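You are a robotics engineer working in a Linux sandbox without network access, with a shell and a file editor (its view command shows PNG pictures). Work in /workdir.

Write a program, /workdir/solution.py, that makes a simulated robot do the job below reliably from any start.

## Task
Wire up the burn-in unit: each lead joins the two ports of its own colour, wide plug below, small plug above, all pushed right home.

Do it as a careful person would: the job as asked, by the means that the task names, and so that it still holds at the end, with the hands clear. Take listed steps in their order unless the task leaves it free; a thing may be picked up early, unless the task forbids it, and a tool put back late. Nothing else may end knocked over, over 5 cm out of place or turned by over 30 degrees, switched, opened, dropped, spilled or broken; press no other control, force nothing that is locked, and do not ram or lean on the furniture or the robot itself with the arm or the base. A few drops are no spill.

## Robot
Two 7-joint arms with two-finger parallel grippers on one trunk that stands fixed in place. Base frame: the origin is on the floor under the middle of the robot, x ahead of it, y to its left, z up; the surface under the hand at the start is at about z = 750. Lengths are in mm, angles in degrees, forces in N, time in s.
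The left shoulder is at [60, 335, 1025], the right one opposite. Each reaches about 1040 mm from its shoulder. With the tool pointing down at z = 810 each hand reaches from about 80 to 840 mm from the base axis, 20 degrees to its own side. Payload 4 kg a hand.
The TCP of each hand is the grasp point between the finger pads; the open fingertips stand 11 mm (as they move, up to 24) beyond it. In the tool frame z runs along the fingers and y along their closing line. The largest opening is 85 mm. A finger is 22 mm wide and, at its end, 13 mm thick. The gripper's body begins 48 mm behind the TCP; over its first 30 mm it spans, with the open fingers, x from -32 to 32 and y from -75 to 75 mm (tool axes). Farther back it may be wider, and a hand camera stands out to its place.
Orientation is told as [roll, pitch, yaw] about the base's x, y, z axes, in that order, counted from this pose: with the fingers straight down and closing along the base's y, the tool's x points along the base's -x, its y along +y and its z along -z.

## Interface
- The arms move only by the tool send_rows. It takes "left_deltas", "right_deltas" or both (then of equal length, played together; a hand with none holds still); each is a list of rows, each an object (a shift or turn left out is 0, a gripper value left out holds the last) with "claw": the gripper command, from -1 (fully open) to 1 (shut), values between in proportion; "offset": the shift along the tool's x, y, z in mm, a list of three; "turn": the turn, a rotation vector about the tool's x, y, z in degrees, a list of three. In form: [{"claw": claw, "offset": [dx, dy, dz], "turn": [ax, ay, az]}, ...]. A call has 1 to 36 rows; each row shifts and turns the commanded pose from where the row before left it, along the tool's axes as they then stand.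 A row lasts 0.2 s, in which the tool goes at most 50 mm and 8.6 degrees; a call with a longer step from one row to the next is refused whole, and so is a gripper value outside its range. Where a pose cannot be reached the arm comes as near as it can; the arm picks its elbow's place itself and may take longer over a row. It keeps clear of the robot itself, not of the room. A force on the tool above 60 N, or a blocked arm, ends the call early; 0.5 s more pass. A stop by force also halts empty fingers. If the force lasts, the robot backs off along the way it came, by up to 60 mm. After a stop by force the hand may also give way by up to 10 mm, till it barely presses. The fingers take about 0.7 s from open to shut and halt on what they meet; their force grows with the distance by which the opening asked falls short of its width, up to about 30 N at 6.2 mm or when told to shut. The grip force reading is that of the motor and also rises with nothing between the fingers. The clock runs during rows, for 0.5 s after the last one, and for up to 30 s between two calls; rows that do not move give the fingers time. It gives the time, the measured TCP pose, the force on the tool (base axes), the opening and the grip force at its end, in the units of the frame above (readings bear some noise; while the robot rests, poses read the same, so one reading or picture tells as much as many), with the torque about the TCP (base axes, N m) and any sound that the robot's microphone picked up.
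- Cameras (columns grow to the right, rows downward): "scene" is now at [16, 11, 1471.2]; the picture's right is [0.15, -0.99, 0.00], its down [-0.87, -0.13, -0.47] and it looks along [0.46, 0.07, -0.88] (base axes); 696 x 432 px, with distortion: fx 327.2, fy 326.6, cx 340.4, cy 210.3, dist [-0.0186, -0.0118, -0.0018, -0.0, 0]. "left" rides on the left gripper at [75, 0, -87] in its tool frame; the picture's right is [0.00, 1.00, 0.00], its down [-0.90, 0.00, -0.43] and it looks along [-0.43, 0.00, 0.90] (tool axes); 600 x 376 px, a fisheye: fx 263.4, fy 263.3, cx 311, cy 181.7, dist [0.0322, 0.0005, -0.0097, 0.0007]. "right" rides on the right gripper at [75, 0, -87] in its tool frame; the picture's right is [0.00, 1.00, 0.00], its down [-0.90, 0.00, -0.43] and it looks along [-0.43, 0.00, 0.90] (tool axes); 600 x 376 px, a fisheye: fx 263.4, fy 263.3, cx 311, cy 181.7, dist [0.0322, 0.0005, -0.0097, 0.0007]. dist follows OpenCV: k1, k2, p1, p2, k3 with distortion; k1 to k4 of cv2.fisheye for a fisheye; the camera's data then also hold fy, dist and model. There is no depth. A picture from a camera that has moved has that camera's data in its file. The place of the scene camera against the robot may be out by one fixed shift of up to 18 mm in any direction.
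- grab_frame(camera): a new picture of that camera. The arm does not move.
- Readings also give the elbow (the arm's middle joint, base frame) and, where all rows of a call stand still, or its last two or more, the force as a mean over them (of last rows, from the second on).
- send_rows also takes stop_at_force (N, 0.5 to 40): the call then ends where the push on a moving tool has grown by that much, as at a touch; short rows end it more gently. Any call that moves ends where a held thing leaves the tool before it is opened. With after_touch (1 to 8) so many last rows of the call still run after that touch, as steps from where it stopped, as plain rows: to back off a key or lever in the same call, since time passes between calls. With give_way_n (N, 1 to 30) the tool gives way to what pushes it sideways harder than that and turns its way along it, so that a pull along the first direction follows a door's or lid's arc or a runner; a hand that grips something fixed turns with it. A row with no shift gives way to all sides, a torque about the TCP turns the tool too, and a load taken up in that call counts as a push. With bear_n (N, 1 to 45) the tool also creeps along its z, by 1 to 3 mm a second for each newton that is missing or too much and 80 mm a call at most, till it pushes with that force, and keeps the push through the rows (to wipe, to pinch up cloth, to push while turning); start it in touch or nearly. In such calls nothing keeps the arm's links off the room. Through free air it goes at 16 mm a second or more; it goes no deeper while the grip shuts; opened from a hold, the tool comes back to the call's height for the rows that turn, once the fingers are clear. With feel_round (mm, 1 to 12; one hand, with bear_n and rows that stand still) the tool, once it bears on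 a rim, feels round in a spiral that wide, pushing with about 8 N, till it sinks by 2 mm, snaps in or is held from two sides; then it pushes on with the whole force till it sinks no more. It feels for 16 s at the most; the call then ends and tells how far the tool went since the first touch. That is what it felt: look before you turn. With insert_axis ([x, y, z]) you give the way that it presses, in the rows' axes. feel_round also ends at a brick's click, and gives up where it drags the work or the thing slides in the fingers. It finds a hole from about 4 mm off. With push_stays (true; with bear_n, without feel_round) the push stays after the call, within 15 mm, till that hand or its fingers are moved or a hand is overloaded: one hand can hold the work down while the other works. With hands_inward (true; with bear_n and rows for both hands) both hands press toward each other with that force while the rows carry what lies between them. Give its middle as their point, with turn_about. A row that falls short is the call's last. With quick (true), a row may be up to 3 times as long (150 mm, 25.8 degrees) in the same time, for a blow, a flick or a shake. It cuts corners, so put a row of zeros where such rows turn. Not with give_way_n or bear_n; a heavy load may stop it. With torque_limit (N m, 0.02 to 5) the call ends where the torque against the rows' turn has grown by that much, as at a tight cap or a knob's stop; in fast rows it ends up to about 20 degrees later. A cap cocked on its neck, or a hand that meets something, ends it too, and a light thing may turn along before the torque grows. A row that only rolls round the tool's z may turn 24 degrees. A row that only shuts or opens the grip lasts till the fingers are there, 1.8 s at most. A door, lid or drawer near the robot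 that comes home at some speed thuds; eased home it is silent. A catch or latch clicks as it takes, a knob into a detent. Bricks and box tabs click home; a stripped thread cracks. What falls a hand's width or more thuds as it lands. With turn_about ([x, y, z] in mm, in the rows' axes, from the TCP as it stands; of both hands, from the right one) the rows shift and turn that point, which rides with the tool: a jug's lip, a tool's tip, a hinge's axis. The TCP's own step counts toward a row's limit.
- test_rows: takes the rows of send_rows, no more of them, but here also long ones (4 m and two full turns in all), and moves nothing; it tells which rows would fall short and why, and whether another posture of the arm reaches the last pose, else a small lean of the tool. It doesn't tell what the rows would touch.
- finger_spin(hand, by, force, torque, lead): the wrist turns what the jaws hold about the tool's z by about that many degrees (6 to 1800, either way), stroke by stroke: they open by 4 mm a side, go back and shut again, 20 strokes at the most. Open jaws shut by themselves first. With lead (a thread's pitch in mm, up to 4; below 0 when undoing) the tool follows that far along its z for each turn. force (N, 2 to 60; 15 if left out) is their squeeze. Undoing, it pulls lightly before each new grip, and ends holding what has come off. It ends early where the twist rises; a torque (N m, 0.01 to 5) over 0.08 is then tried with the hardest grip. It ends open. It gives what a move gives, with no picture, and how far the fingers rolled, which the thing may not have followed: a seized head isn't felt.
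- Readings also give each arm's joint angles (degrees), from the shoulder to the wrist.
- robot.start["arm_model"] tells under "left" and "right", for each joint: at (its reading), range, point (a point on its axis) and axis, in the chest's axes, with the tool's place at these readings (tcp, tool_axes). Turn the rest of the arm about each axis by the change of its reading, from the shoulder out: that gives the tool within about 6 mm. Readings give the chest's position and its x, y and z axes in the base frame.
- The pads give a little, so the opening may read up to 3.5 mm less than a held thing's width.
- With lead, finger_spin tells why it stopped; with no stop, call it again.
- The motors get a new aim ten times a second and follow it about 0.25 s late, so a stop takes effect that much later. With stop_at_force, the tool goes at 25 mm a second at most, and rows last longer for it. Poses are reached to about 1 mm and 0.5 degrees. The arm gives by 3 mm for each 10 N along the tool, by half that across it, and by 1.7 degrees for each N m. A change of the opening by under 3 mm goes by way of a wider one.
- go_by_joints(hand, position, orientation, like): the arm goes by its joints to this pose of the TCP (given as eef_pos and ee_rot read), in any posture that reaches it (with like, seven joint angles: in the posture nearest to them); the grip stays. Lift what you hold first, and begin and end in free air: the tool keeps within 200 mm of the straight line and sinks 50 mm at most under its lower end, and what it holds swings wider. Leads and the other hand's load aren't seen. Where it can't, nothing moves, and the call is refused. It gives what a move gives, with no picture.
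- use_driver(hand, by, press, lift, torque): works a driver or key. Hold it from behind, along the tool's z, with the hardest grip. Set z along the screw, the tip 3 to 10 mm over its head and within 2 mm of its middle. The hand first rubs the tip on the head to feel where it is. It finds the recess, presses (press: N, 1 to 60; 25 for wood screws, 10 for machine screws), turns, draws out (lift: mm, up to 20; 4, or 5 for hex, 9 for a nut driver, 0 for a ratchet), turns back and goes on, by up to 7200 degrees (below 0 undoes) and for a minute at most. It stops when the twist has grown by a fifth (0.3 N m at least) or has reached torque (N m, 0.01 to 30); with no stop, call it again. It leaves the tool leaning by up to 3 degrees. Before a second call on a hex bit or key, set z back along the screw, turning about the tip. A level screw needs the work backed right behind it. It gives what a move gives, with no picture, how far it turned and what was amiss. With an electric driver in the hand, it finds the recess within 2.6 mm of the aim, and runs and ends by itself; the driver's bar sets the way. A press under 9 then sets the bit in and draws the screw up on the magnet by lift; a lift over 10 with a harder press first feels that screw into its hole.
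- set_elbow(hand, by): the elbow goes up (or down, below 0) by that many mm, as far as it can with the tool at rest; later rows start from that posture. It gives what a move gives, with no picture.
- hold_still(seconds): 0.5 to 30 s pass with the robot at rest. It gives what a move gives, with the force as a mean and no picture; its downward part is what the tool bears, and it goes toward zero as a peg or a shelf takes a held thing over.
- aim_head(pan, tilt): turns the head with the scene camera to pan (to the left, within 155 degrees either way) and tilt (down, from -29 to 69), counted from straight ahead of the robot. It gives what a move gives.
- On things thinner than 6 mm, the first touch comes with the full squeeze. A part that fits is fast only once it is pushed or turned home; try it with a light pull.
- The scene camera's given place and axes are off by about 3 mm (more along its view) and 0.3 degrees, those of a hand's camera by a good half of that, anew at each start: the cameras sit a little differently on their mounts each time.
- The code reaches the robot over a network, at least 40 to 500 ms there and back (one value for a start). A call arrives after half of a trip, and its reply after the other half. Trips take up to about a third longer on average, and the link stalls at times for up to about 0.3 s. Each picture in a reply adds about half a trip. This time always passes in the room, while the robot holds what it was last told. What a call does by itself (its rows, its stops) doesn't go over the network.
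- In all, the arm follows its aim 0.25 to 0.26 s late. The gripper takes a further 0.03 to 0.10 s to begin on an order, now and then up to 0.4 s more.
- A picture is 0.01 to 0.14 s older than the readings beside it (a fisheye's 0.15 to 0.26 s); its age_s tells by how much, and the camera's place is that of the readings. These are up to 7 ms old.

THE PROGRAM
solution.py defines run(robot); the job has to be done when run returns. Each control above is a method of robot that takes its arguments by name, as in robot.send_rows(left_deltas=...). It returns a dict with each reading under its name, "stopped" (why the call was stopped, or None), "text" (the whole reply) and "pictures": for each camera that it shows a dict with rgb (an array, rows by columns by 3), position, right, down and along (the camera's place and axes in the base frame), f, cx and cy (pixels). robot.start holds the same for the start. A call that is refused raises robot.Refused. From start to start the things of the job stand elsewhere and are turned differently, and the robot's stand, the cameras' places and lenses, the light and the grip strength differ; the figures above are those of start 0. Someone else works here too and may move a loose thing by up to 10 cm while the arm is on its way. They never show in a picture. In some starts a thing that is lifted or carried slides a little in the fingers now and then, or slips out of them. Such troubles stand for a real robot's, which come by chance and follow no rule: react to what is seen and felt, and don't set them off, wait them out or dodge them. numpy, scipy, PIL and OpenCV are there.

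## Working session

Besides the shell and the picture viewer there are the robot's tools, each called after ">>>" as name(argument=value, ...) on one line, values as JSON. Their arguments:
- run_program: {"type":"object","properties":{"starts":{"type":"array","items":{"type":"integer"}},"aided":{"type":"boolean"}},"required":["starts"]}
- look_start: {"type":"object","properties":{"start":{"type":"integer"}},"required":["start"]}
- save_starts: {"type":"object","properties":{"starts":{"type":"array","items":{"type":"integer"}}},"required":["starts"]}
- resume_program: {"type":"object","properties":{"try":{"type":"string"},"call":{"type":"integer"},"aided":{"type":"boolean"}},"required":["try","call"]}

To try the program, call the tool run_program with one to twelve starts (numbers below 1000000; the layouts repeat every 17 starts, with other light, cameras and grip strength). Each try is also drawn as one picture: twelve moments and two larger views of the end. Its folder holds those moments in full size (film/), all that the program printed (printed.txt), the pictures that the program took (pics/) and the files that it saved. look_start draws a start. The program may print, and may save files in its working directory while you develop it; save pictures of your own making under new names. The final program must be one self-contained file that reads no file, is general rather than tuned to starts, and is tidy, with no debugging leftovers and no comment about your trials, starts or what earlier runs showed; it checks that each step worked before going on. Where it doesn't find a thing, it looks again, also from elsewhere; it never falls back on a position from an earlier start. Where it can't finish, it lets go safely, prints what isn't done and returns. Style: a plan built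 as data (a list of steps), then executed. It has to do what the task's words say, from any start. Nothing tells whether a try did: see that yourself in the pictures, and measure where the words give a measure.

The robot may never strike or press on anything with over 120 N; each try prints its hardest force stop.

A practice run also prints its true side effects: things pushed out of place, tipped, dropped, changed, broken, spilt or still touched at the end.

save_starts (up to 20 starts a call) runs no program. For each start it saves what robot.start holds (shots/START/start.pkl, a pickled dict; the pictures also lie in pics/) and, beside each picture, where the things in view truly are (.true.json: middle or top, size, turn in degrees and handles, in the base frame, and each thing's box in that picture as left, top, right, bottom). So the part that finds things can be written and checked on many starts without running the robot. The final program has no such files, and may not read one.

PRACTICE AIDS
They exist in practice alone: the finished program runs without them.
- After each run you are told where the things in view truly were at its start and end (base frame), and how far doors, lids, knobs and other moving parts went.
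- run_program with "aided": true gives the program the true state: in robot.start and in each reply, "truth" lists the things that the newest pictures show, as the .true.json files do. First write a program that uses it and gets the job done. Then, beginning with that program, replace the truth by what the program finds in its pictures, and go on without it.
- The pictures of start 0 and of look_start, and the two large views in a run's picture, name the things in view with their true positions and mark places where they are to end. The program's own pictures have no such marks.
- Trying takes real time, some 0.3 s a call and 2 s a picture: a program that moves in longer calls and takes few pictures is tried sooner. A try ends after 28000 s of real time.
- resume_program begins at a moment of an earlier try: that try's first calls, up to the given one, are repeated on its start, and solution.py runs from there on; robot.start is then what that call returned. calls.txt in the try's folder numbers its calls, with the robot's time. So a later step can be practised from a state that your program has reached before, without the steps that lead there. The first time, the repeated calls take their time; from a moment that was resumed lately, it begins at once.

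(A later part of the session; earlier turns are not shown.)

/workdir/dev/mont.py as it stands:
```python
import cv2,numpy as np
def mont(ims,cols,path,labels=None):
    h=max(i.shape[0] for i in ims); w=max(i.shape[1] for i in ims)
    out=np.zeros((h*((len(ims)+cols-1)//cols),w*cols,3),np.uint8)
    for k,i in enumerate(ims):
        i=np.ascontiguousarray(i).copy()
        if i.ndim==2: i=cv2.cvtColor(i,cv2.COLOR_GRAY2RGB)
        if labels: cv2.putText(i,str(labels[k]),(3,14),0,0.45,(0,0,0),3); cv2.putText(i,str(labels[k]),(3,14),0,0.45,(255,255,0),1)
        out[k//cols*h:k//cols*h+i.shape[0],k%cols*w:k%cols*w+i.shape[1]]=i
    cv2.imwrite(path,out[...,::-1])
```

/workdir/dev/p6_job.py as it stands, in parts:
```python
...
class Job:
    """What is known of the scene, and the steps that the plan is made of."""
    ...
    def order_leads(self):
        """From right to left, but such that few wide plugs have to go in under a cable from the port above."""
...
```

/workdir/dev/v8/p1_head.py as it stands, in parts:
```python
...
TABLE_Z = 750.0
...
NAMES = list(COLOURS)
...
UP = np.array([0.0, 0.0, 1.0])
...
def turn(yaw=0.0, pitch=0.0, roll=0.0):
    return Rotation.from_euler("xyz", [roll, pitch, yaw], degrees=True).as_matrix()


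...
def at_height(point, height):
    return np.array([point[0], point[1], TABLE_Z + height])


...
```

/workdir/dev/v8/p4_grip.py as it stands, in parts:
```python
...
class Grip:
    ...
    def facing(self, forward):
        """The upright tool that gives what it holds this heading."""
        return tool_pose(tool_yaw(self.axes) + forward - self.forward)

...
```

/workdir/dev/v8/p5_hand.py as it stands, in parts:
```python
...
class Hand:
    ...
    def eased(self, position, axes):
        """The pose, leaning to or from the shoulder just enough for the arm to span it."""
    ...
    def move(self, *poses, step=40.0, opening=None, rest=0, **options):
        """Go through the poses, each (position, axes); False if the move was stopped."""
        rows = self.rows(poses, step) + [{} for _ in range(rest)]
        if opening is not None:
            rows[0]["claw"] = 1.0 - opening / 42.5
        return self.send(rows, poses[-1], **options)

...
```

```bash
cd /workdir && cut -c1-160 runs/036_start2045/log.txt; cat dev/t_sv.py
```

```text
[33 72s] unit True (540.3,40.3,750.0) 0.21 wrbyobpgrywbbgop
[47 96s] order ['green', 'purple', 'orange', 'blue', 'yellow', 'black', 'white', 'red'] row ['green', 'blue', 'purple', 'yellow', 'orange', 'white', 'black', 'r
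[62 119s] ex1 gre s (-45,-320,3) y-0 p0 r0 | r drag b138 c0.0 ok w1.8
[83 146s] ex2 blu w (-91,-203,4) y-7 p0 r0 | r drag b140 c0.0 ok w2.2
[108 178s] ex3 pur w (-45,-112,4) y-35 p0 r0 | r drag b156 c0.3 FAIL w0.5
[124 196s] ex4 yel s (-64,-74,3) y7 p-0 r0 | r drag b138 c0.0 ok w2.1
[147 229s]     ! l []    (-176,355,24) (-1,0,2)
[149 231s] ex5 red w (-40,334,6) y-7 p2 r3 | l drag b140 c0.0 ok w2.2
[169 257s]     ! l []    (-231,276,24) (0,0,1)
[171 258s] ex6 bla w (-97,243,4) y-14 p0 r0 | l drag b140 c0.0 ok w2.3
[192 285s] ex7 whi s (-107,118,3) y-10 p0 r0 | l drag b138 c0.0 ok w2.9
[214 312s] ex8 ora w (-53,104,4) y1 p-0 r0 | l drag b156 c0.3 ok w1.6
[247 358s] ex9 pur w (-81,-105,4) y-16 p0 r0 | r drag b76 c0.3 ok w3.0
[270 393s] ex10 ora s (-130,63,3) y8 p-0 r0 | l drag b138 c0.0 ok w2.7
[309 452s] ex11 gre w (-168,-287,4) y2 p-0 r0 | r lay b4 c0.0 >(-90,30) h-80 C0.0 ok w15.9
[338 526s] ex12 gre s (-120,23,3) y114 p-0 r0 | r plug b4 c0.3 ok w12.4
[385 609s] ex13 pur w (-161,-114,4) y-1 p0 r0 | r lay b9 sl-24 z4 c1.8 >(-90,105) h-80 C2.0 ok w16.1
[418 703s] ex15 pur s (-32,-216,7) y-59 p18 r2 NO MOVE 0 1.7
[435 734s] ex15 pur s (-32,-216,7) y-59 p18 r2 | l STRETCH b66 z10 c0.2 >(-75,135) h100 C1.7 ok w2.8
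[436 736s]     ! l []    (-73,-160,39) (4,-0,0)
[436 736s]     SNAG (-73,-160,39) (4,-0,0) w2.8
[452 761s] ex16 pur s (-32,-216,6) y-59 p17 r1 NO MOVE 0 1.7
[472 800s] ex16 pur s (-32,-216,6) y-59 p17 r1 | l STRETCH b58 z10 c2.0 >(-90,135) h100 C3.4 ok w1.9
[498 859s] ex17 pur s (-68,117,3) y79 p-0 r0 | r plug b4 c0.0 ok w12.6
[540 942s] ex18 yel s (-21,-74,5) y61 p4 r3 | r drag b106 z7 c0.7 FAIL w0.1
[578 1008s] ex19 ora w (-164,89,4) y7 p-0 r0 | r lay b4 sl18 c0.5 >(-135,-315) h80 C0.6 ok w16.3
[610 1103s] ex20 ora s (-125,-305,3) y-88 p0 r0 | r plug b4 c0.0 ok w12.4
[650 1173s] ex21 yel w (-137,-15,4) y140 p-0 r0 | l drag b108 z11 c0.0 ok w1.8
[651 1178s]     ! l []    (-134,-57,40) (4,0,1)
[651 1178s]     SNAG (-134,-57,40) (4,0,1) w1.8
[687 1232s] ex22 blu w (-167,-198,4) y-2 p0 r0 | r lay b9 c0.2 >(-210,-300) h60 C0.3 ok w15.9
[713 1312s] ex23 blu s (-214,-315,3) y-106 p0 r0 | r plug b4 c0.3 ok w12.4
[759 1405s] ex24 yel w (-118,-31,4) y134 p-0 r0 | r lay b4 c1.4 >(-195,-210) h70 C1.4 ok w16.1
[783 1486s] ex25 yel s (-96,-88,3) y129 p-0 r0 NO MOVE 6 1.7
[804 1525s] ex25 yel s (-96,-88,3) y129 p-0 r0 | r STRETCH b-14 sl-36 c0.9 >(-165,-255) h-120 C1.3 ok w12.4
[833 1593s] ex26 yel s (-180,-215,12) y-138 p29 r-86 | r HANDOVER b-14 z3 c1.5 ok w6.8
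[836 1615s]     ! r []    (-124,125,160) (0,-2,-1)
[836 1615s]     SNAG (-124,125,160) (0,-2,-1) w6.8
[864 1680s] ex27 yel s (-178,-193,7) y-77 p17 r-0 | l plug b13 z8 c1.7 FAIL w0.0
[884 1722s] ex28 yel s (-174,-191,3) y-77 p0 r0 | l plug b9 sl30 c0.8 ok w12.8
[925 1803s] ex29 bla w (-176,255,4) y-2 p0 r0 | l lay b4 c0.0 >(-210,-120) h60 C0.0 ok w15.9
[960 1906s] ex30 bla s (-213,-132,3) y-105 p0 r0 | r plug b4 c0.3 ok w12.7
[1001 1981s] ex31 whi w (-162,158,4) y23 p-0 r0 | l lay b4 sl12 c0.6 >(-195,0) h60 C0.6 ok w15.9
[1033 2075s] ex32 whi s (-181,20,7) y-103 p6 r-88 | r HANDOVER b-14 c0.6 ok w6.9
[1048 2117s]     ! l []    (26,99,107) (-0,-2,0)
[1048 2117s]     push (0.7,-0.8,-0.1)  w 12.4 (-0,-2,0) 
[1049 2134s]     FEEL (569.2,135.4,863.4)  w 12.6 (-8,-1,1) unstopped
[1051 2138s]     PUSH FAILED roll 20 w 12.6
[1056 2146s]     ! l []    (28,110,106) (-1,-0,0)
[1056 2146s]     push (2.6,-0.6,-1.1)  w 12.6 (-1,-0,0) 
[1057 2163s]     FEEL (569.1,150.1,863.6)  w 12.2 (-8,1,2) unstopped
[1059 2166s]     PUSH FAILED roll -20 w 12.2
[1083 2212s] ex33 whi s (-190,14,8) y-69 p24 r2 | l plug b4 z2 c0.2 ok w12.7
[1124 2285s] ex34 red w (-175,344,4) y1 p-0 r0 | l lay b4 c0.0 >(-210,-60) h60 C0.0 ok w16.0
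[1160 2398s] ex35 red s (-194,-40,3) y-101 p0 r0 | l plug b4 c0.3 ok w12.8
[1175 2441s] seats pur-w(0.8) gre-w(0.2) ora-s(0.5) pur-s(0.5)
[1179 2444s] seats ora-w(0.2) blu-w(0.8) blu-s(0.0) gre-s(0.2)
[1186 2459s] seats bla-w(0.5) yel-w(0.2) whi-s(-1.0) bla-s(0.0)
[1191 2463s] seats whi-w(-0.5) red-w(-0.2) red-s(-0.5) yel-s(0.2)
import sys,glob,pickle; sys.path.insert(0,'.'); sys.path.insert(0,'dev')
import numpy as np, cv2
from solution import *
from mont import mont
def mos(files,xs=(30,-310),ys=(410,-420),step=1.3,h=3):
    loc=grid(np.arange(xs[0],xs[1],-step),np.arange(ys[0],ys[1],-step),[h])[:,:,0]
    best=np.full(loc.shape[:2],1e9); out=np.zeros(loc.shape,np.float32)
    for f in files:
        p,fix,o,yaw=pickle.load(open(f,'rb')); v=View(p,fix); U=Unit(o,yaw); P=U.point(loc)
        d=np.abs(P[...,1]-v.centre[1])+1e4*(v.sample(v.open_sight,P)<0.9)
        m=d<best; best[m]=d[m]; out[m]=v.sample(v.balanced,P)[m]
    return out.clip(0,255).astype(np.uint8)
def survey(run,k):
    L=[l.split() for l in open(f'runs/{run}/surveys.txt')]
    l=min(L,key=lambda l:abs(float(l[0])-float(k[1:]))) if k[0]=='t' else L[int(k)]
    return l[0],[f'runs/{run}/sv{int(n):04d}_0.pkl' for n in l[1:]]
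if __name__=='__main__':
    ims=[];labs=[]
    for a in sys.argv[1:]:
        a,*ks=a.split(':')
        for k in ks or ['-1']:
            t,F=survey(a,k); ims.append(mos(F)); labs.append(f'{a} {t}s')
    mont(ims,2,'v/b.png',labs)
```

```bash
cd /workdir && cat runs/036_start2071/surveys.txt | cut -d' ' -f1 | tr '\n' ' '; python3 dev/t_sv.py 036_start2071:t100:t580:t870:t1040:t2200:t3950
```

```text
111 476 589 596 723 723 738 905 905 922 1044 1207 1369 1459 1545 1675 1765 1846 1922 1998 2078 2210 2210 2226 2424 2424 2439 2633 2633 2848 2848 2861 3038 3038 3422 3504 3537 3949 3957 4067 4185 
```

View /workdir/v/b.png

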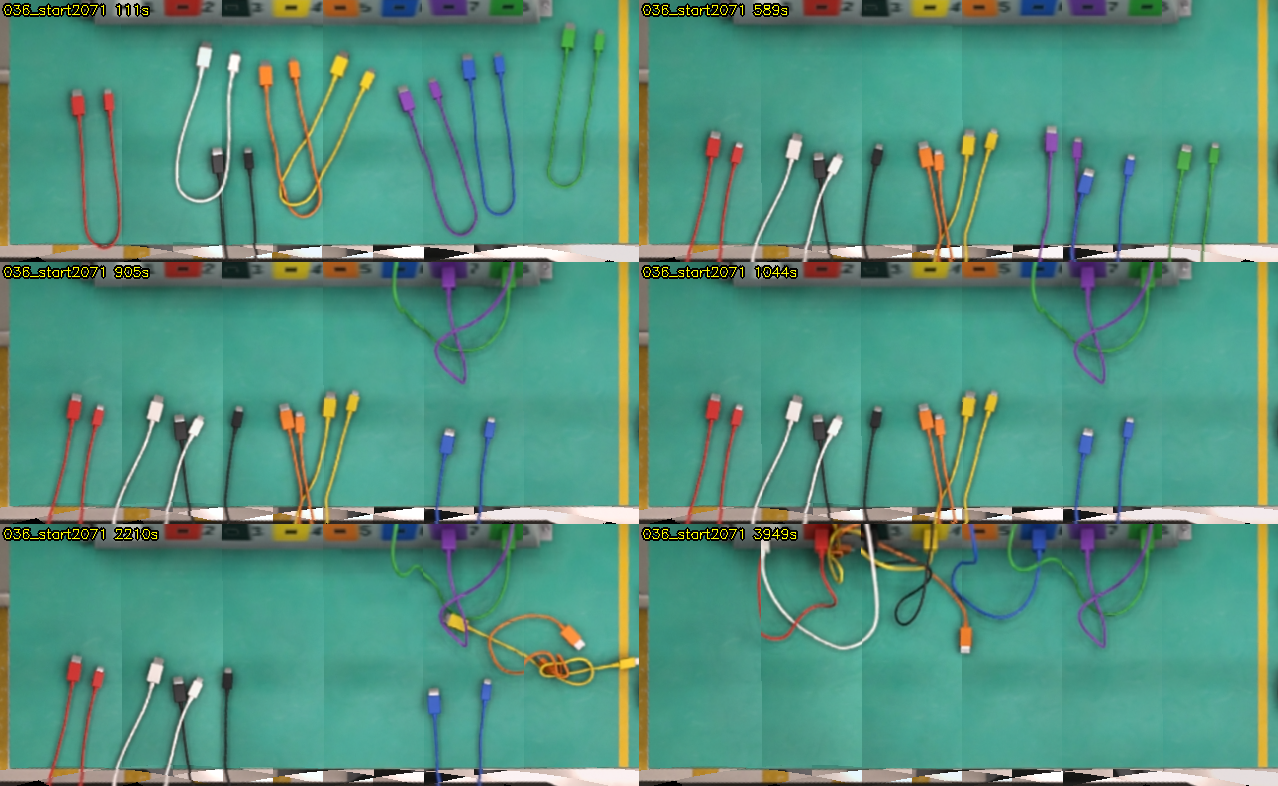

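View /workdir/runs/036_start2071/film.png

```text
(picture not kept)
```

```bash
cd /workdir && python3 dev/t_sv.py 036_start2071:t476:t1207:t1369:t1545:t1675:t1765:t1846:t2078; ls runs/036_start2071/*.pkl | grep ex | head -30 | tr '\n' ' '; ls dev/*.py | tr '\n' ' '
```

```text
runs/036_start2071/ex01.pkl runs/036_start2071/ex02.pkl runs/036_start2071/ex03.pkl runs/036_start2071/ex04.pkl runs/036_start2071/ex05.pkl runs/036_start2071/ex06.pkl runs/036_start2071/ex07.pkl runs/036_start2071/ex08.pkl runs/036_start2071/ex09.pkl runs/036_start2071/ex10.pkl runs/036_start2071/ex11.pkl runs/036_start2071/ex12.pkl runs/036_start2071/ex13.pkl runs/036_start2071/ex14.pkl runs/036_start2071/ex15.pkl runs/036_start2071/ex16.pkl runs/036_start2071/ex17.pkl runs/036_start2071/ex18.pkl runs/036_start2071/ex19.pkl runs/036_start2071/ex20.pkl runs/036_start2071/ex21.pkl runs/036_start2071/ex22.pkl runs/036_start2071/ex23.pkl runs/036_start2071/ex24.pkl runs/036_start2071/ex25.pkl runs/036_start2071/ex26.pkl runs/036_start2071/ex27.pkl runs/036_start2071/ex28.pkl runs/036_start2071/ex29.pkl runs/036_start2071/ex30.pkl dev/base.py dev/collect.py dev/ed.py dev/fake.py dev/full.py dev/mk11.py dev/mk9.py dev/mont.py dev/p1_head.py dev/p2_cal.py dev/p3_cable.py dev/p3_floor.py dev/p3_plug.py dev/p4_grip.py dev/p5_hand.py dev/p6_job.py dev/p9_debug.py dev/pp.py dev/rect.py dev/seat_new.py dev/show.py dev/t_anom.py dev/t_cal.py dev/t_cal2.py dev/t_cal3.py dev/t_ch.py dev/t_ck.py dev/t_col.py dev/t_col2.py dev/t_dim.py dev/t_fl.py dev/t_gr.py dev/t_h.py dev/t_hang.py dev/t_ho.py dev/t_in.py dev/t_in2.py dev/t_lay.py dev/t_lay2.py dev/t_lay3.py dev/t_mix.py dev/t_mo.py dev/t_ov.py dev/t_ov2.py dev/t_plug.py dev/t_seat.py dev/t_smoke.py dev/t_sp.py dev/t_stuck.py dev/t_sv.py dev/t_tw.py dev/t_unit.py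 dev/t_z.py dev/tl.py dev/tri.py dev/x1.py dev/x10.py dev/x11.py dev/x11c.py dev/x12.py dev/x2.py dev/x3.py dev/x4.py dev/x5.py dev/x6.py dev/x7.py dev/x8.py dev/x9.py dev/x9c.py 
```

View /workdir/v/b.png

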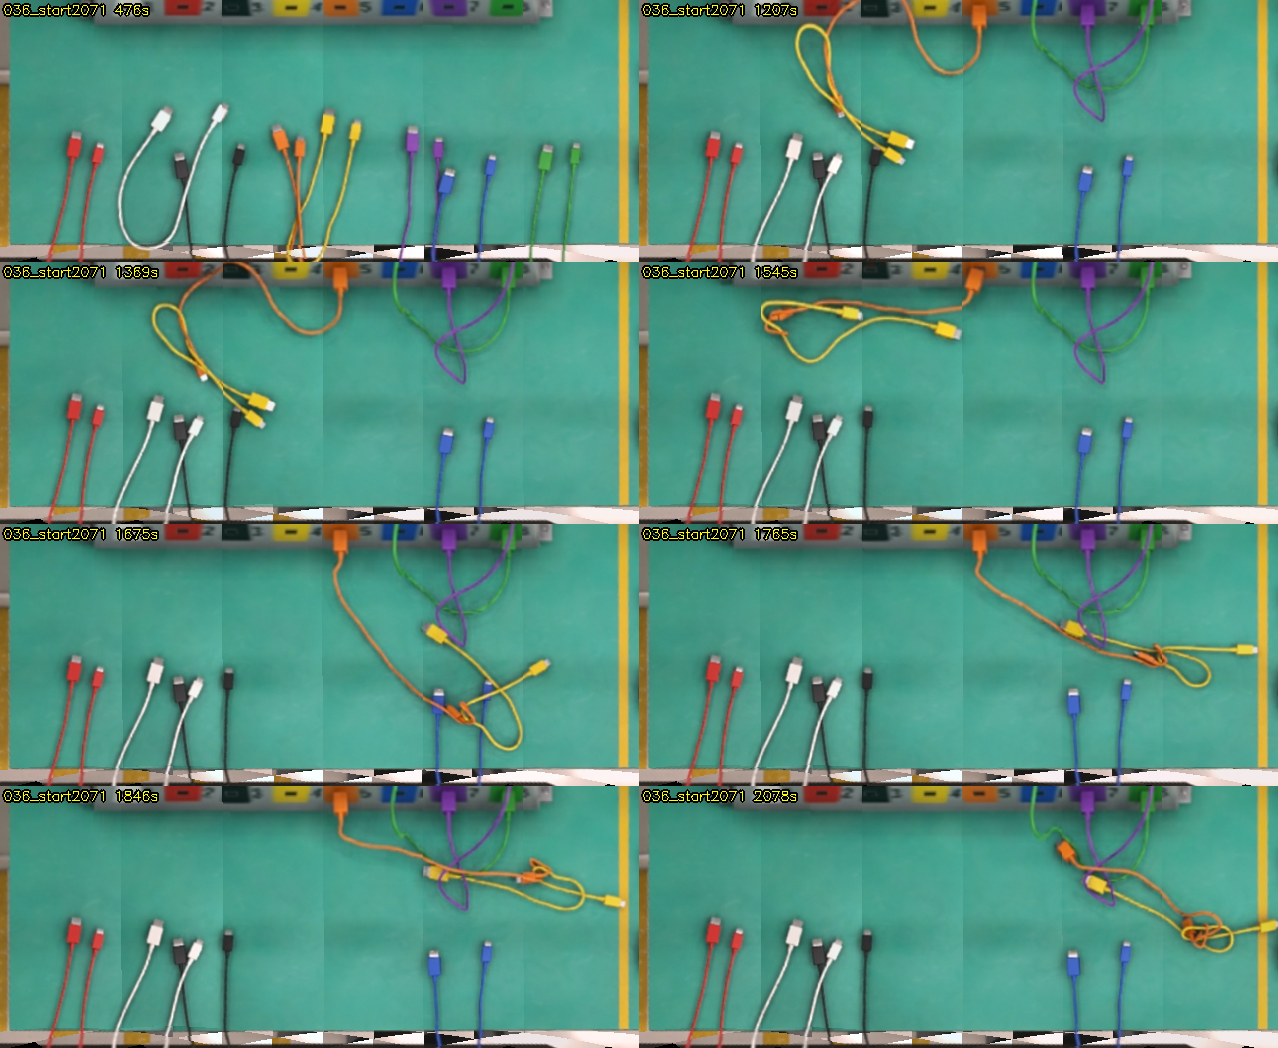

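```bash
cd /workdir && for d in runs/03[1246]_*; do n=$(grep -c -E "STRETCH|UNPLUG|NOT FOUND" $d/log.txt); [ $n -gt 0 ] && echo "== $(basename $d)" && grep -E "STRETCH|UNPLUG|NOT FOUND" $d/log.txt | cut -c1-120 | head -4; done; python3 dev/t_sv.py 036_start2045:t96:t420:t700:t920:t1150:t1380:t1680:t2260
```

```text
== 031_start84
[543 1122s] ex19 ora s (-152,-301,8) y-106 p5 r90 | r STRETCH b26 c0.0 >(-75,270) h100 C1.3 ok w0.7
== 031_start86
[454 998s] ex15 blu w (-113,-203,9) y-144 p27 r2 | l STRETCH b-8 z3 c0.1 >(-180,-270) h-130 C0.3 ok w16.0
== 032_start89
[388 711s] NOT FOUND purple wide
[412 754s] NOT FOUND purple small
[477 919s] ex16 ora s (-111,-304,6) y-111 p14 r-4 | r STRETCH b13 z6 c1.9 >(-180,-315) h-120 C2.4 ok w12.3
[765 1624s] NOT FOUND yellow small
== 032_start92
[336 613s] NOT FOUND purple small
[424 830s] NOT FOUND purple small
[448 919s]     UNPLUG purple wide True back in w15.8
== 032_start99
[1066 2396s] NOT FOUND black wide
[1085 2460s]     UNPLUG black small True left out w12.7
[1156 2570s] NOT FOUND black wide
[1253 2731s] NOT FOUND black wide
== 034_start100
[505 900s]     UNPLUG purple wide True back in w16.0
== 034_start101
[1107 2650s] ex33 yel s (-40,118,8) y-9 p-2 r83 sc0.62 | r STRETCH b66 c0.4 >(-210,285) h130 C1.5 ok w2.5
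== 034_start102
[516 1034s] ex16 pur s (-114,75,5) y78 p6 r1 | r STRETCH b-14 c0.2 >(-90,135) h100 C0.8 ok w12.4
== 034_start106
[579 1133s] ex21 ora w (-219,-333,11) y-145 p2 r80 | r STRETCH b28 c0.0 >(-105,105) h110 C1.1 ok w1.3
== 034_start109
[504 1011s] NOT FOUND purple wide
[565 1160s] ex19 pur w (-196,-300,10) y-90 p18 r-88 | l STRETCH b28 z14 c0.0 >(-225,-60) h140 C1.6 ok w1.1
== 034_start110
[504 813s] NOT FOUND purple wide
[628 1021s] NOT FOUND purple wide
== 034_start116
[500 998s] ex16 pur s (-44,115,3) y73 p-0 r0 | l STRETCH b42 c0.0 >(-75,135) h100 C0.6 ok w2.2
[656 1342s] ex22 ora s (-94,-101,5) y-108 p4 r-80 | l STRETCH b42 c0.5 >(-75,270) h100 C1.6 ok w1.7
[750 1527s] ex25 ora s (-98,-101,11) y-108 p6 r-83 | r STRETCH b9 z4 c0.8 >(-75,270) h100 C1.5 FAIL w0.5
[882 1785s] ex29 ora s (-19,-51,6) y1 p1 r4 | r STRETCH b58 c0.7 >(-75,270) h100 C1.9 ok w2.1
== 036_start2043
[670 1424s] NOT FOUND yellow small
== 036_start2044
[343 553s] ex12 gre s (-127,-16,3) y125 p-0 r0 | l STRETCH b26 c0.0 >(-75,60) h100 C0.4 ok w2.4
[710 1408s] NOT FOUND black wide
[1055 2221s] ex37 whi w (-151,86,-3) y60 p7 r85 | l STRETCH b4 z2 c0.0 >(-210,-90) h-140 C0.5 FAIL w0.1
[1131 2372s] NOT FOUND white wide
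== 036_start2045
[435 734s] ex15 pur s (-32,-216,7) y-59 p18 r2 | l STRETCH b66 z10 c0.2 >(-75,135) h100 C1.7 ok w2.8
[472 800s] ex16 pur s (-32,-216,6) y-59 p17 r1 | l STRETCH b58 z10 c2.0 >(-90,135) h100 C3.4 ok w1.9
[804 1525s] ex25 yel s (-96,-88,3) y129 p-0 r0 | r STRETCH b-14 sl-36 c0.9 >(-165,-255) h-120 C1.3 ok w12.4
== 036_start2054
[539 1062s] ex17 ora s (-112,150,10) y-132 p-0 r-18 | l STRETCH b4 sl-18 z8 c1.3 >(-105,270) h100 C2.0 FAIL w0.0
[571 1121s] ex18 ora s (-112,147,6) y-133 p7 r8 | l STRETCH b34 c0.7 >(-105,270) h100 C1.8 ok w2.5
[791 1640s] ex25 yel w (-81,-20,8) y-18 p14 r5 | r STRETCH b36 z9 c0.0 >(-150,-75) h-130 C0.7 ok w2.4
== 036_start2071
[488 997s] NOT FOUND orange small
[589 1225s] ex22 ora s (-107,152,7) y-160 p23 r-2 | r STRETCH b50 z17 c0.8 >(-90,270) h100 C1.7 FAIL w0.0
[661 1384s] ex24 ora s (-60,172,4) y22 p7 r88 | r STRETCH b4 z2 c0.8 >(-75,270) h100 C1.0 ok w3.1
[699 1474s] ex25 ora s (-94,210,8) y-118 p4 r-83 | l STRETCH b50 c0.9 >(-75,285) h100 C1.9 ok w2.7
```

View /workdir/v/b.png

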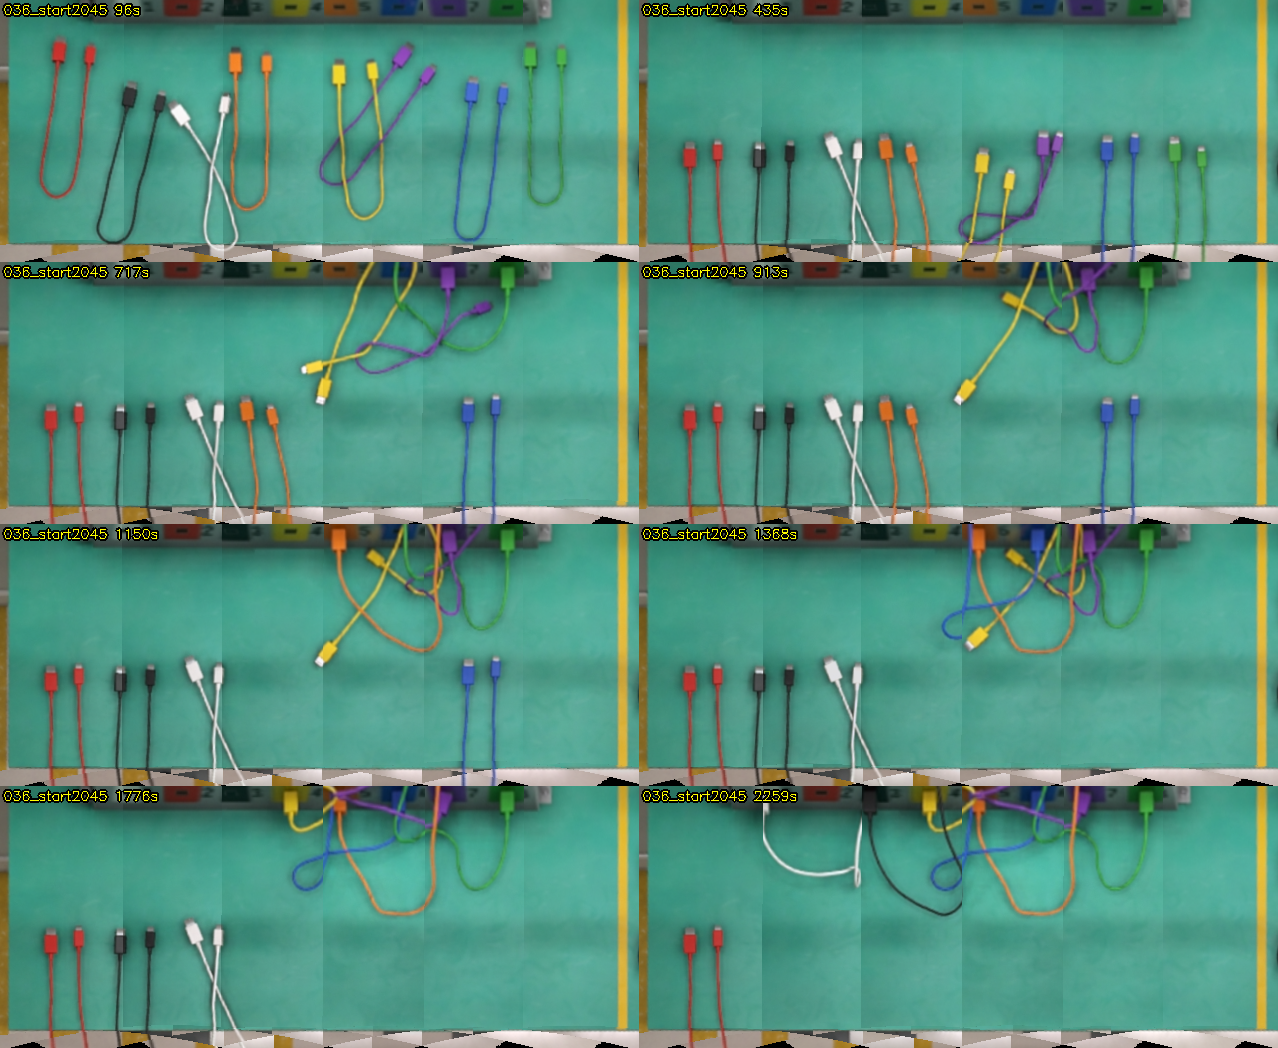

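```bash
cd /workdir && cat -n dev/p3_floor.py; python3 dev/t_sv.py 036_start2054:t600:t1050:t1200:t1500 034_start116:t750:t1330:t1520:t1900; sed -n 14,50p runs/036_start2054/log.txt | cut -c1-130
```

```text
     1	
     2	
     3	# ---------------------------------------------------------------- free room
     4	
     5	@dataclass
     6	class Lay:
     7	    """Where the far plug of a lead is to rest, and the heading along which the lead runs from there."""
     8	    spot: np.ndarray
     9	    heading: float
    10	    cost: float
    11	
    12	    def point(self, along, height, left=0.0):
    13	        return at_height(self.spot + turn(self.heading) @ [along, left, 0.0], height)
    14	
    15	
    16	def whole_mat(bare):
    17	    """The cells of 2 mm that belong to the mat, with what lies on it."""
    18	    return cv2.morphologyEx(bare.astype(np.uint8), cv2.MORPH_CLOSE, np.ones((23, 23))) > 0
    19	
    20	
    21	class Floor:
    22	    """What covers the bench, cell by cell in the unit's frame."""
    23	    STEP = 2.0
    24	    CORNER = np.array([-330.0, AREA_Y[0]])
    25	
    26	    def __init__(self, views, unit):
    27	        self.unit = unit
    28	        self.cells = grid(np.arange(self.CORNER[0], 120.0, self.STEP), np.arange(*AREA_Y, self.STEP), [2.0])[:, :, 0]
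    29	        points = unit.point(self.cells)
    30	        self.bare = np.zeros(points.shape[:2], bool)
    31	        self.leads = np.zeros((len(NAMES), *points.shape[:2]), bool)
    32	        nearest = np.full(points.shape[:2], np.inf)
    33	        for view in views:
    34	            distance = np.linalg.norm(points - view.centre, axis=2)
    35	            better = (distance < nearest) & (view.sample(view.open_sight, points) > 0.9)
    36	            nearest[better] = distance[better]
    37	            self.bare[better] = view.sample(view.classes == BARE, points[better]) > 0.5
    38	            for index, name in enumerate(NAMES):
    39	                shown = (view.classes == index) | (view.strands[index] > (0.5 if name == "black" else 0.3))
    40	                self.leads[index, better] = view.sample(shown, points[better]) > 0.5
    41	        self.mat = whole_mat(self.bare)
    42	        self.mat &= (self.cells[..., 0] < -5.0) | (np.abs(self.cells[..., 1]) > UNIT_HALF_WIDTH + 15.0)
    43	        self.leads &= self.mat
    44	
    45	    def room(self, colour, points):
    46	        """How far each point of the unit's frame is from the mat's edge and from all but the lead of this colour."""
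    47	        own = cv2.dilate(self.leads[NAMES.index(colour)].astype(np.uint8), np.ones((9, 9))) > 0
    48	        taken = (~self.bare | self.leads.any(0)) & ~own
    49	        _, labels, stats, _ = cv2.connectedComponentsWithStats(taken.astype(np.uint8))
    50	        free = self.mat & ~(taken & (stats[labels, cv2.CC_STAT_AREA] > 8))
    51	        distances = self.STEP * cv2.distanceTransform(np.pad(free, 1).astype(np.uint8), cv2.DIST_L2, 3)
    52	        return map_coordinates(distances, np.moveaxis((points - self.CORNER) / self.STEP + 1.0, -1, 0), order=1)
    53	
    54	    def heaps(self, colour):
    55	        """The places where most of a lead lies close together, as at its plugs, the fullest first."""
    56	        x, y, _ = np.moveaxis(self.cells, -1, 0)
    57	        own = self.leads[NAMES.index(colour)] & (x > AREA_X[0]) & (y > AREA_Y[0] + 30.0)
    58	        amount = cv2.GaussianBlur(own.astype(np.float32), (0, 0), 4.0)
    59	        peaks = (amount == maximum_filter(amount, 31)) & (amount > 0.08)
    60	        return self.unit.point(self.cells[peaks][np.argsort(-amount[peaks])])
    61	
    62	    def lays(self, colour, anchor=None, taut=False):
    63	        """All ways to lay a lead out, as spots, headings and costs: all flat, or up to its plug in a port."""
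    64	        spots = grid(np.arange(-240.0, -70.0, 15.0), np.arange(-375.0, 360.0, 15.0), np.arange(-110.0, 111.0, 10.0))
    65	        spots, headings = spots.reshape(-1, 3)[:, :2], spots.reshape(-1, 3)[:, 2]
    66	        ways = np.stack([np.cos(np.radians(headings)), np.sin(np.radians(headings))], 1)
    67	        along = np.array([-70.0, -40.0, -10.0, 20.0, 55.0, 100.0, 150.0, 200.0, 260.0, 320.0, 370.0])
    68	        wanted = np.array([30.0, 35.0, 50.0, 45.0, 30.0, 20.0, 15.0, 15.0, 15.0, 25.0, 35.0])
    69	        prices = np.array([0.4, 0.7, 1.5, 1.0, 0.4, 0.2, 0.1, 0.1, 0.1, 0.3, 0.8])
    70	        points = spots[:, None] + along[:, None] * ways[:, None]
    71	        lacking = (1.0 - self.room(colour, points) / wanted).clip(0) * prices
    72	        x, y = points[:, -1 if anchor is None else -2].T
    73	        fits = (x < (-65.0 if anchor is None else -30.0)) & (y > AREA_Y[0] + 40.0) & (y < AREA_Y[1] - 30.0)
    74	        fits &= (points[:, 0, 0] > -268.0) | taut
    75	        if anchor is None:
    76	            costs = lacking.sum(1)
    77	        else:
    78	            onward = self.unit.local(anchor)[:2] - spots
    79	            distances = np.linalg.norm(onward, axis=1)
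    80	            bends = np.degrees(np.arccos(((onward * ways).sum(1) / distances).clip(-1, 1)))
    81	            costs = lacking[:, :-3].sum(1) + ((distances - 290.0) / 130.0) ** 2 + (bends / 110.0) ** 2
    82	            fits = (np.abs(distances - 315.0) < 10.0) & (bends < 6.0) if taut else fits & (distances < 310.0)
    83	        return (self.unit.point(np.pad(spots, ((0, 0), (0, 1))))[fits], headings[fits] + self.unit.yaw, costs[fits])
[332 568s]     ! l []    (-260,178,27) (1,1,1)
[333 569s]     ! l []    (-260,179,27) (1,-0,2)
[334 571s] ex11 whi s (-117,125,3) y-28 p0 r0 | l drag b154 c0.0 ok w1.8
[366 618s] ex12 gre w (-180,-297,4) y-10 p0 r0 | r lay b4 c0.0 >(-90,45) h-80 C0.0 ok w15.9
[389 678s] ex13 gre s (-130,31,3) y114 p-0 r0 | r plug b4 c0.3 ok w12.2
[424 752s] ex14 pur w (-169,-119,4) y-6 p0 r0 | r lay b4 sl-12 c0.5 >(-90,105) h-80 C0.5 ok w16.3
[452 842s] ex15 pur s (-117,119,3) y100 p-0 r0 | r plug b4 c0.0 ok w12.5
[488 926s] ex16 ora w (-168,49,4) y-8 p0 r0 | r lay b4 sl-18 c0.6 >(-105,240) h-80 C0.6 ok w16.1
[516 1018s] ex17 ora s (-112,150,10) y-132 p-0 r-18 NO MOVE 6 1.7
[539 1062s] ex17 ora s (-112,150,10) y-132 p-0 r-18 | l STRETCH b4 sl-18 z8 c1.3 >(-105,270) h100 C2.0 FAIL w0.0
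[549 1080s] ex18 ora s (-112,147,6) y-133 p7 r8 NO MOVE 6 1.7
[571 1121s] ex18 ora s (-112,147,6) y-133 p7 r8 | l STRETCH b34 c0.7 >(-105,270) h100 C1.8 ok w2.5
[595 1176s] ex19 ora s (-115,265,5) y122 p8 r-1 | r plug b4 z5 c0.5 ok w12.3
[631 1256s] ex20 yel s (-82,141,3) y88 p-0 r0 | l drag b138 z26 c0.1 ok w2.1
[665 1321s] ex21 blu w (-168,-203,4) y-2 p0 r0 | r lay b4 c0.0 >(-90,180) h-80 C0.0 ok w16.1
[701 1439s] ex22 blu s (-113,191,3) y102 p-0 r0 | r plug b4 c0.3 ok w12.6
[745 1528s] ex24 yel s (-159,-25,6) y89 p12 r2 | r lay b4 z5 c0.9 >(-195,-15) h60 C1.9 ok w12.7
[784 1627s] ex25 yel w (-81,-20,8) y-18 p14 r5 NO MOVE 12 1.7
[791 1640s] ex25 yel w (-81,-20,8) y-18 p14 r5 | r STRETCH b36 z9 c0.0 >(-150,-75) h-130 C0.7 ok w2.4
[812 1681s] ex26 yel w (-137,-82,4) y-97 p0 r0 | r plug b4 sl-12 c0.6 ok w16.0
[851 1766s]     ! r []    (-186,177,25) (0,-0,-0)
[854 1770s] ex27 bla w (-188,176,4) y9 p-0 r0 sc0.64 | r lay b4 sl6 c1.2 >(-210,-120) h60 C1.2 FAIL w-1.0
[895 1842s] ex29 bla s (-173,137,3) y9 p-0 r0 | r lay b4 c0.0 >(-195,-165) h60 C1.0 ok w12.2
[925 1944s] ex30 bla w (-214,-182,4) y-127 p9 r-7 sc0.65 | l plug b4 z2 c0.3 ok w16.0
[969 2039s] ex31 whi w (-169,208,4) y-15 p0 r0 | r lay b4 c0.0 >(-210,15) h60 C0.0 ok w15.8
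[997 2127s] ex32 whi s (-218,-5,3) y-116 p0 r0 | r plug b4 c0.7 ok w12.3
[1038 2214s] ex33 red w (-162,315,4) y-9 p0 r0 | r lay b4 c0.0 >(-180,-75) h80 C0.0 ok w15.7
[1066 2311s] ex34 red s (-157,-41,3) y-89 p0 r0 | r plug b4 c0.0 ok w12.6
[1079 2350s] seats pur-w(0.2) gre-w(0.0) ora-s(0.2) pur-s(0.5)
[1083 2354s] seats ora-w(0.0) blu-w(0.0) blu-s(0.0) gre-s(0.2)
[1087 2358s] seats bla-w(0.2) yel-w(0.0) whi-s(-1.2) bla-s(0.0)
[1094 2374s] seats whi-w(0.0) red-w(0.0) red-s(-0.2) yel-s(-1.2)
```

View /workdir/v/b.png

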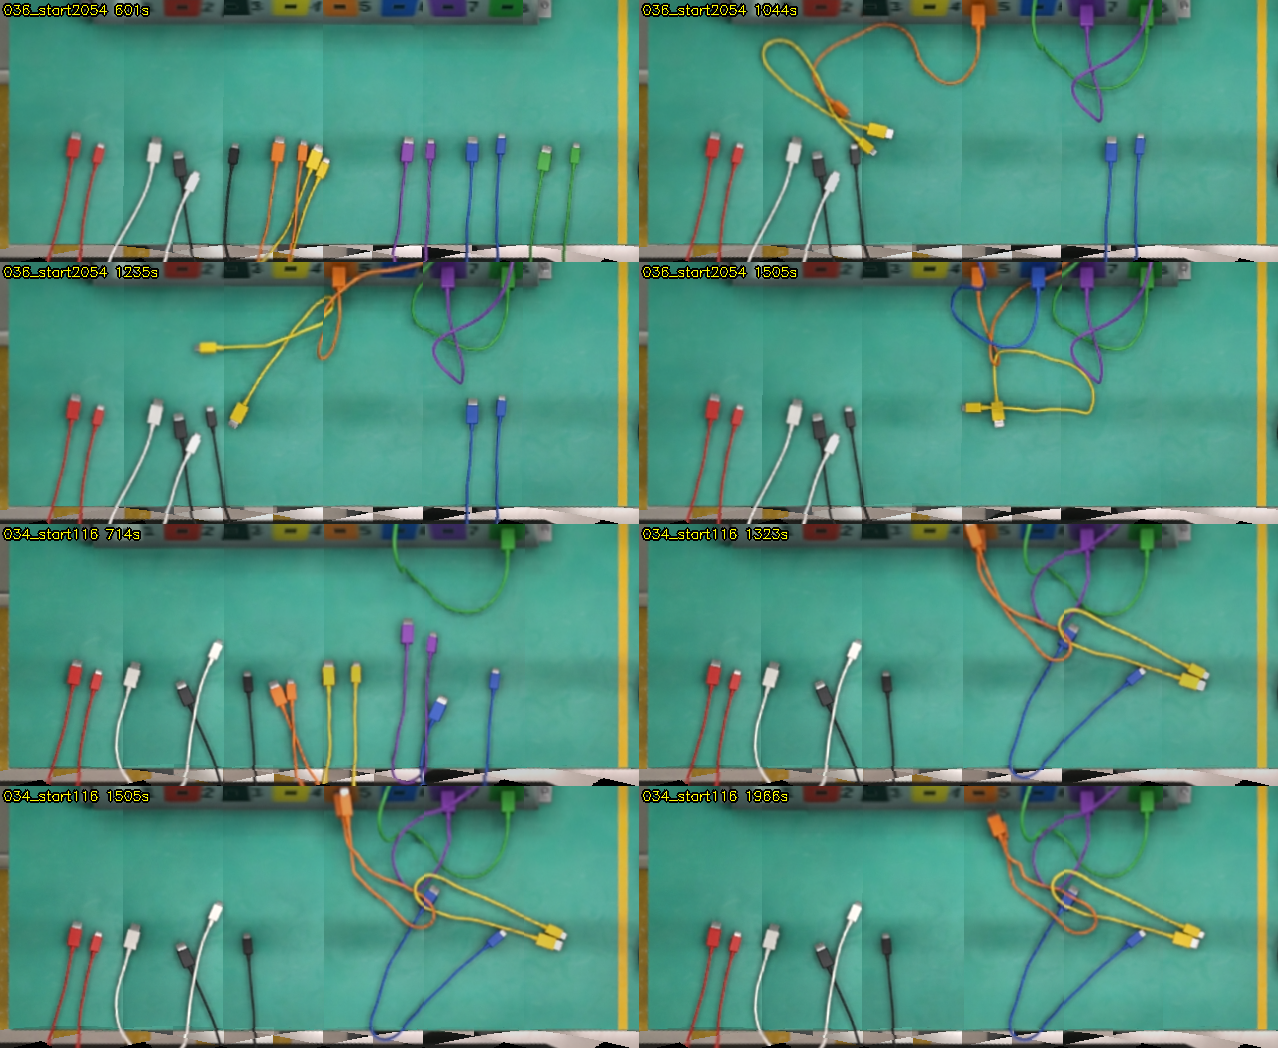

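```bash
cd /workdir && grep -n "CABLE_LENGTH" dev/p1_head.py dev/p3_*.py | head -3; cat > dev/x20.py <<'E'


# ---- experiment: lift the linked lead higher, with pictures
def build_plan(job):
    outside_in = job.row[:4] + job.row[:3:-1]
    order = job.order_leads()
    target = "orange" if job.unit.origin[0] < 510 else "purple"
    near = [c for c in NAMES if c in ("orange", "yellow", "purple")]
    plan = [(job.draw_back, c) for c in outside_in if c in near]
    plan += [(job.survey,)] + [(job.draw_back, c) for c in order if c in near] + [(job.survey,)]
    return plan + [(job.plug_first, target), (job.survey,)]
_follow = Job.follow
def _staged(self, hold, move):
    hand = move.hand
    if len(move.route) >= 3 and move.route[0][0][2] > TABLE_Z + 380:
        forward = turn(hold.grip.forward)[:, 0]
        hand.move((hand.position - 10.0 * forward + 4.0 * UP, hand.axes), step=5.0)
        for h in (150, 300, 410, 480, 550):
            hand.move(hand.eased(at_height(hold.position, h), hold.grip.facing(hold.grip.forward)), step=5.0, rest=3)
            cv2.imwrite("hang%03d.png" % h, self.robot.grab_frame(camera="scene")["pictures"]["scene"]["rgb"][..., ::-1])
        p, a = move.route[1]
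        hand.move(hand.eased(at_height(p, 550), a), step=8.0, rest=3)
        cv2.imwrite("hang999.png", self.robot.grab_frame(camera="scene")["pictures"]["scene"]["rgb"][..., ::-1])
        move.route = move.route[1:]
    return _follow(self, hold, move)
Job.follow = _staged
E
dev/build.sh p9_debug.py x20.py
```

```text
dev/p1_head.py:50:CABLE, CABLE_LENGTH = 3.2, 355.0  # its thickness, and its length from body to body
```

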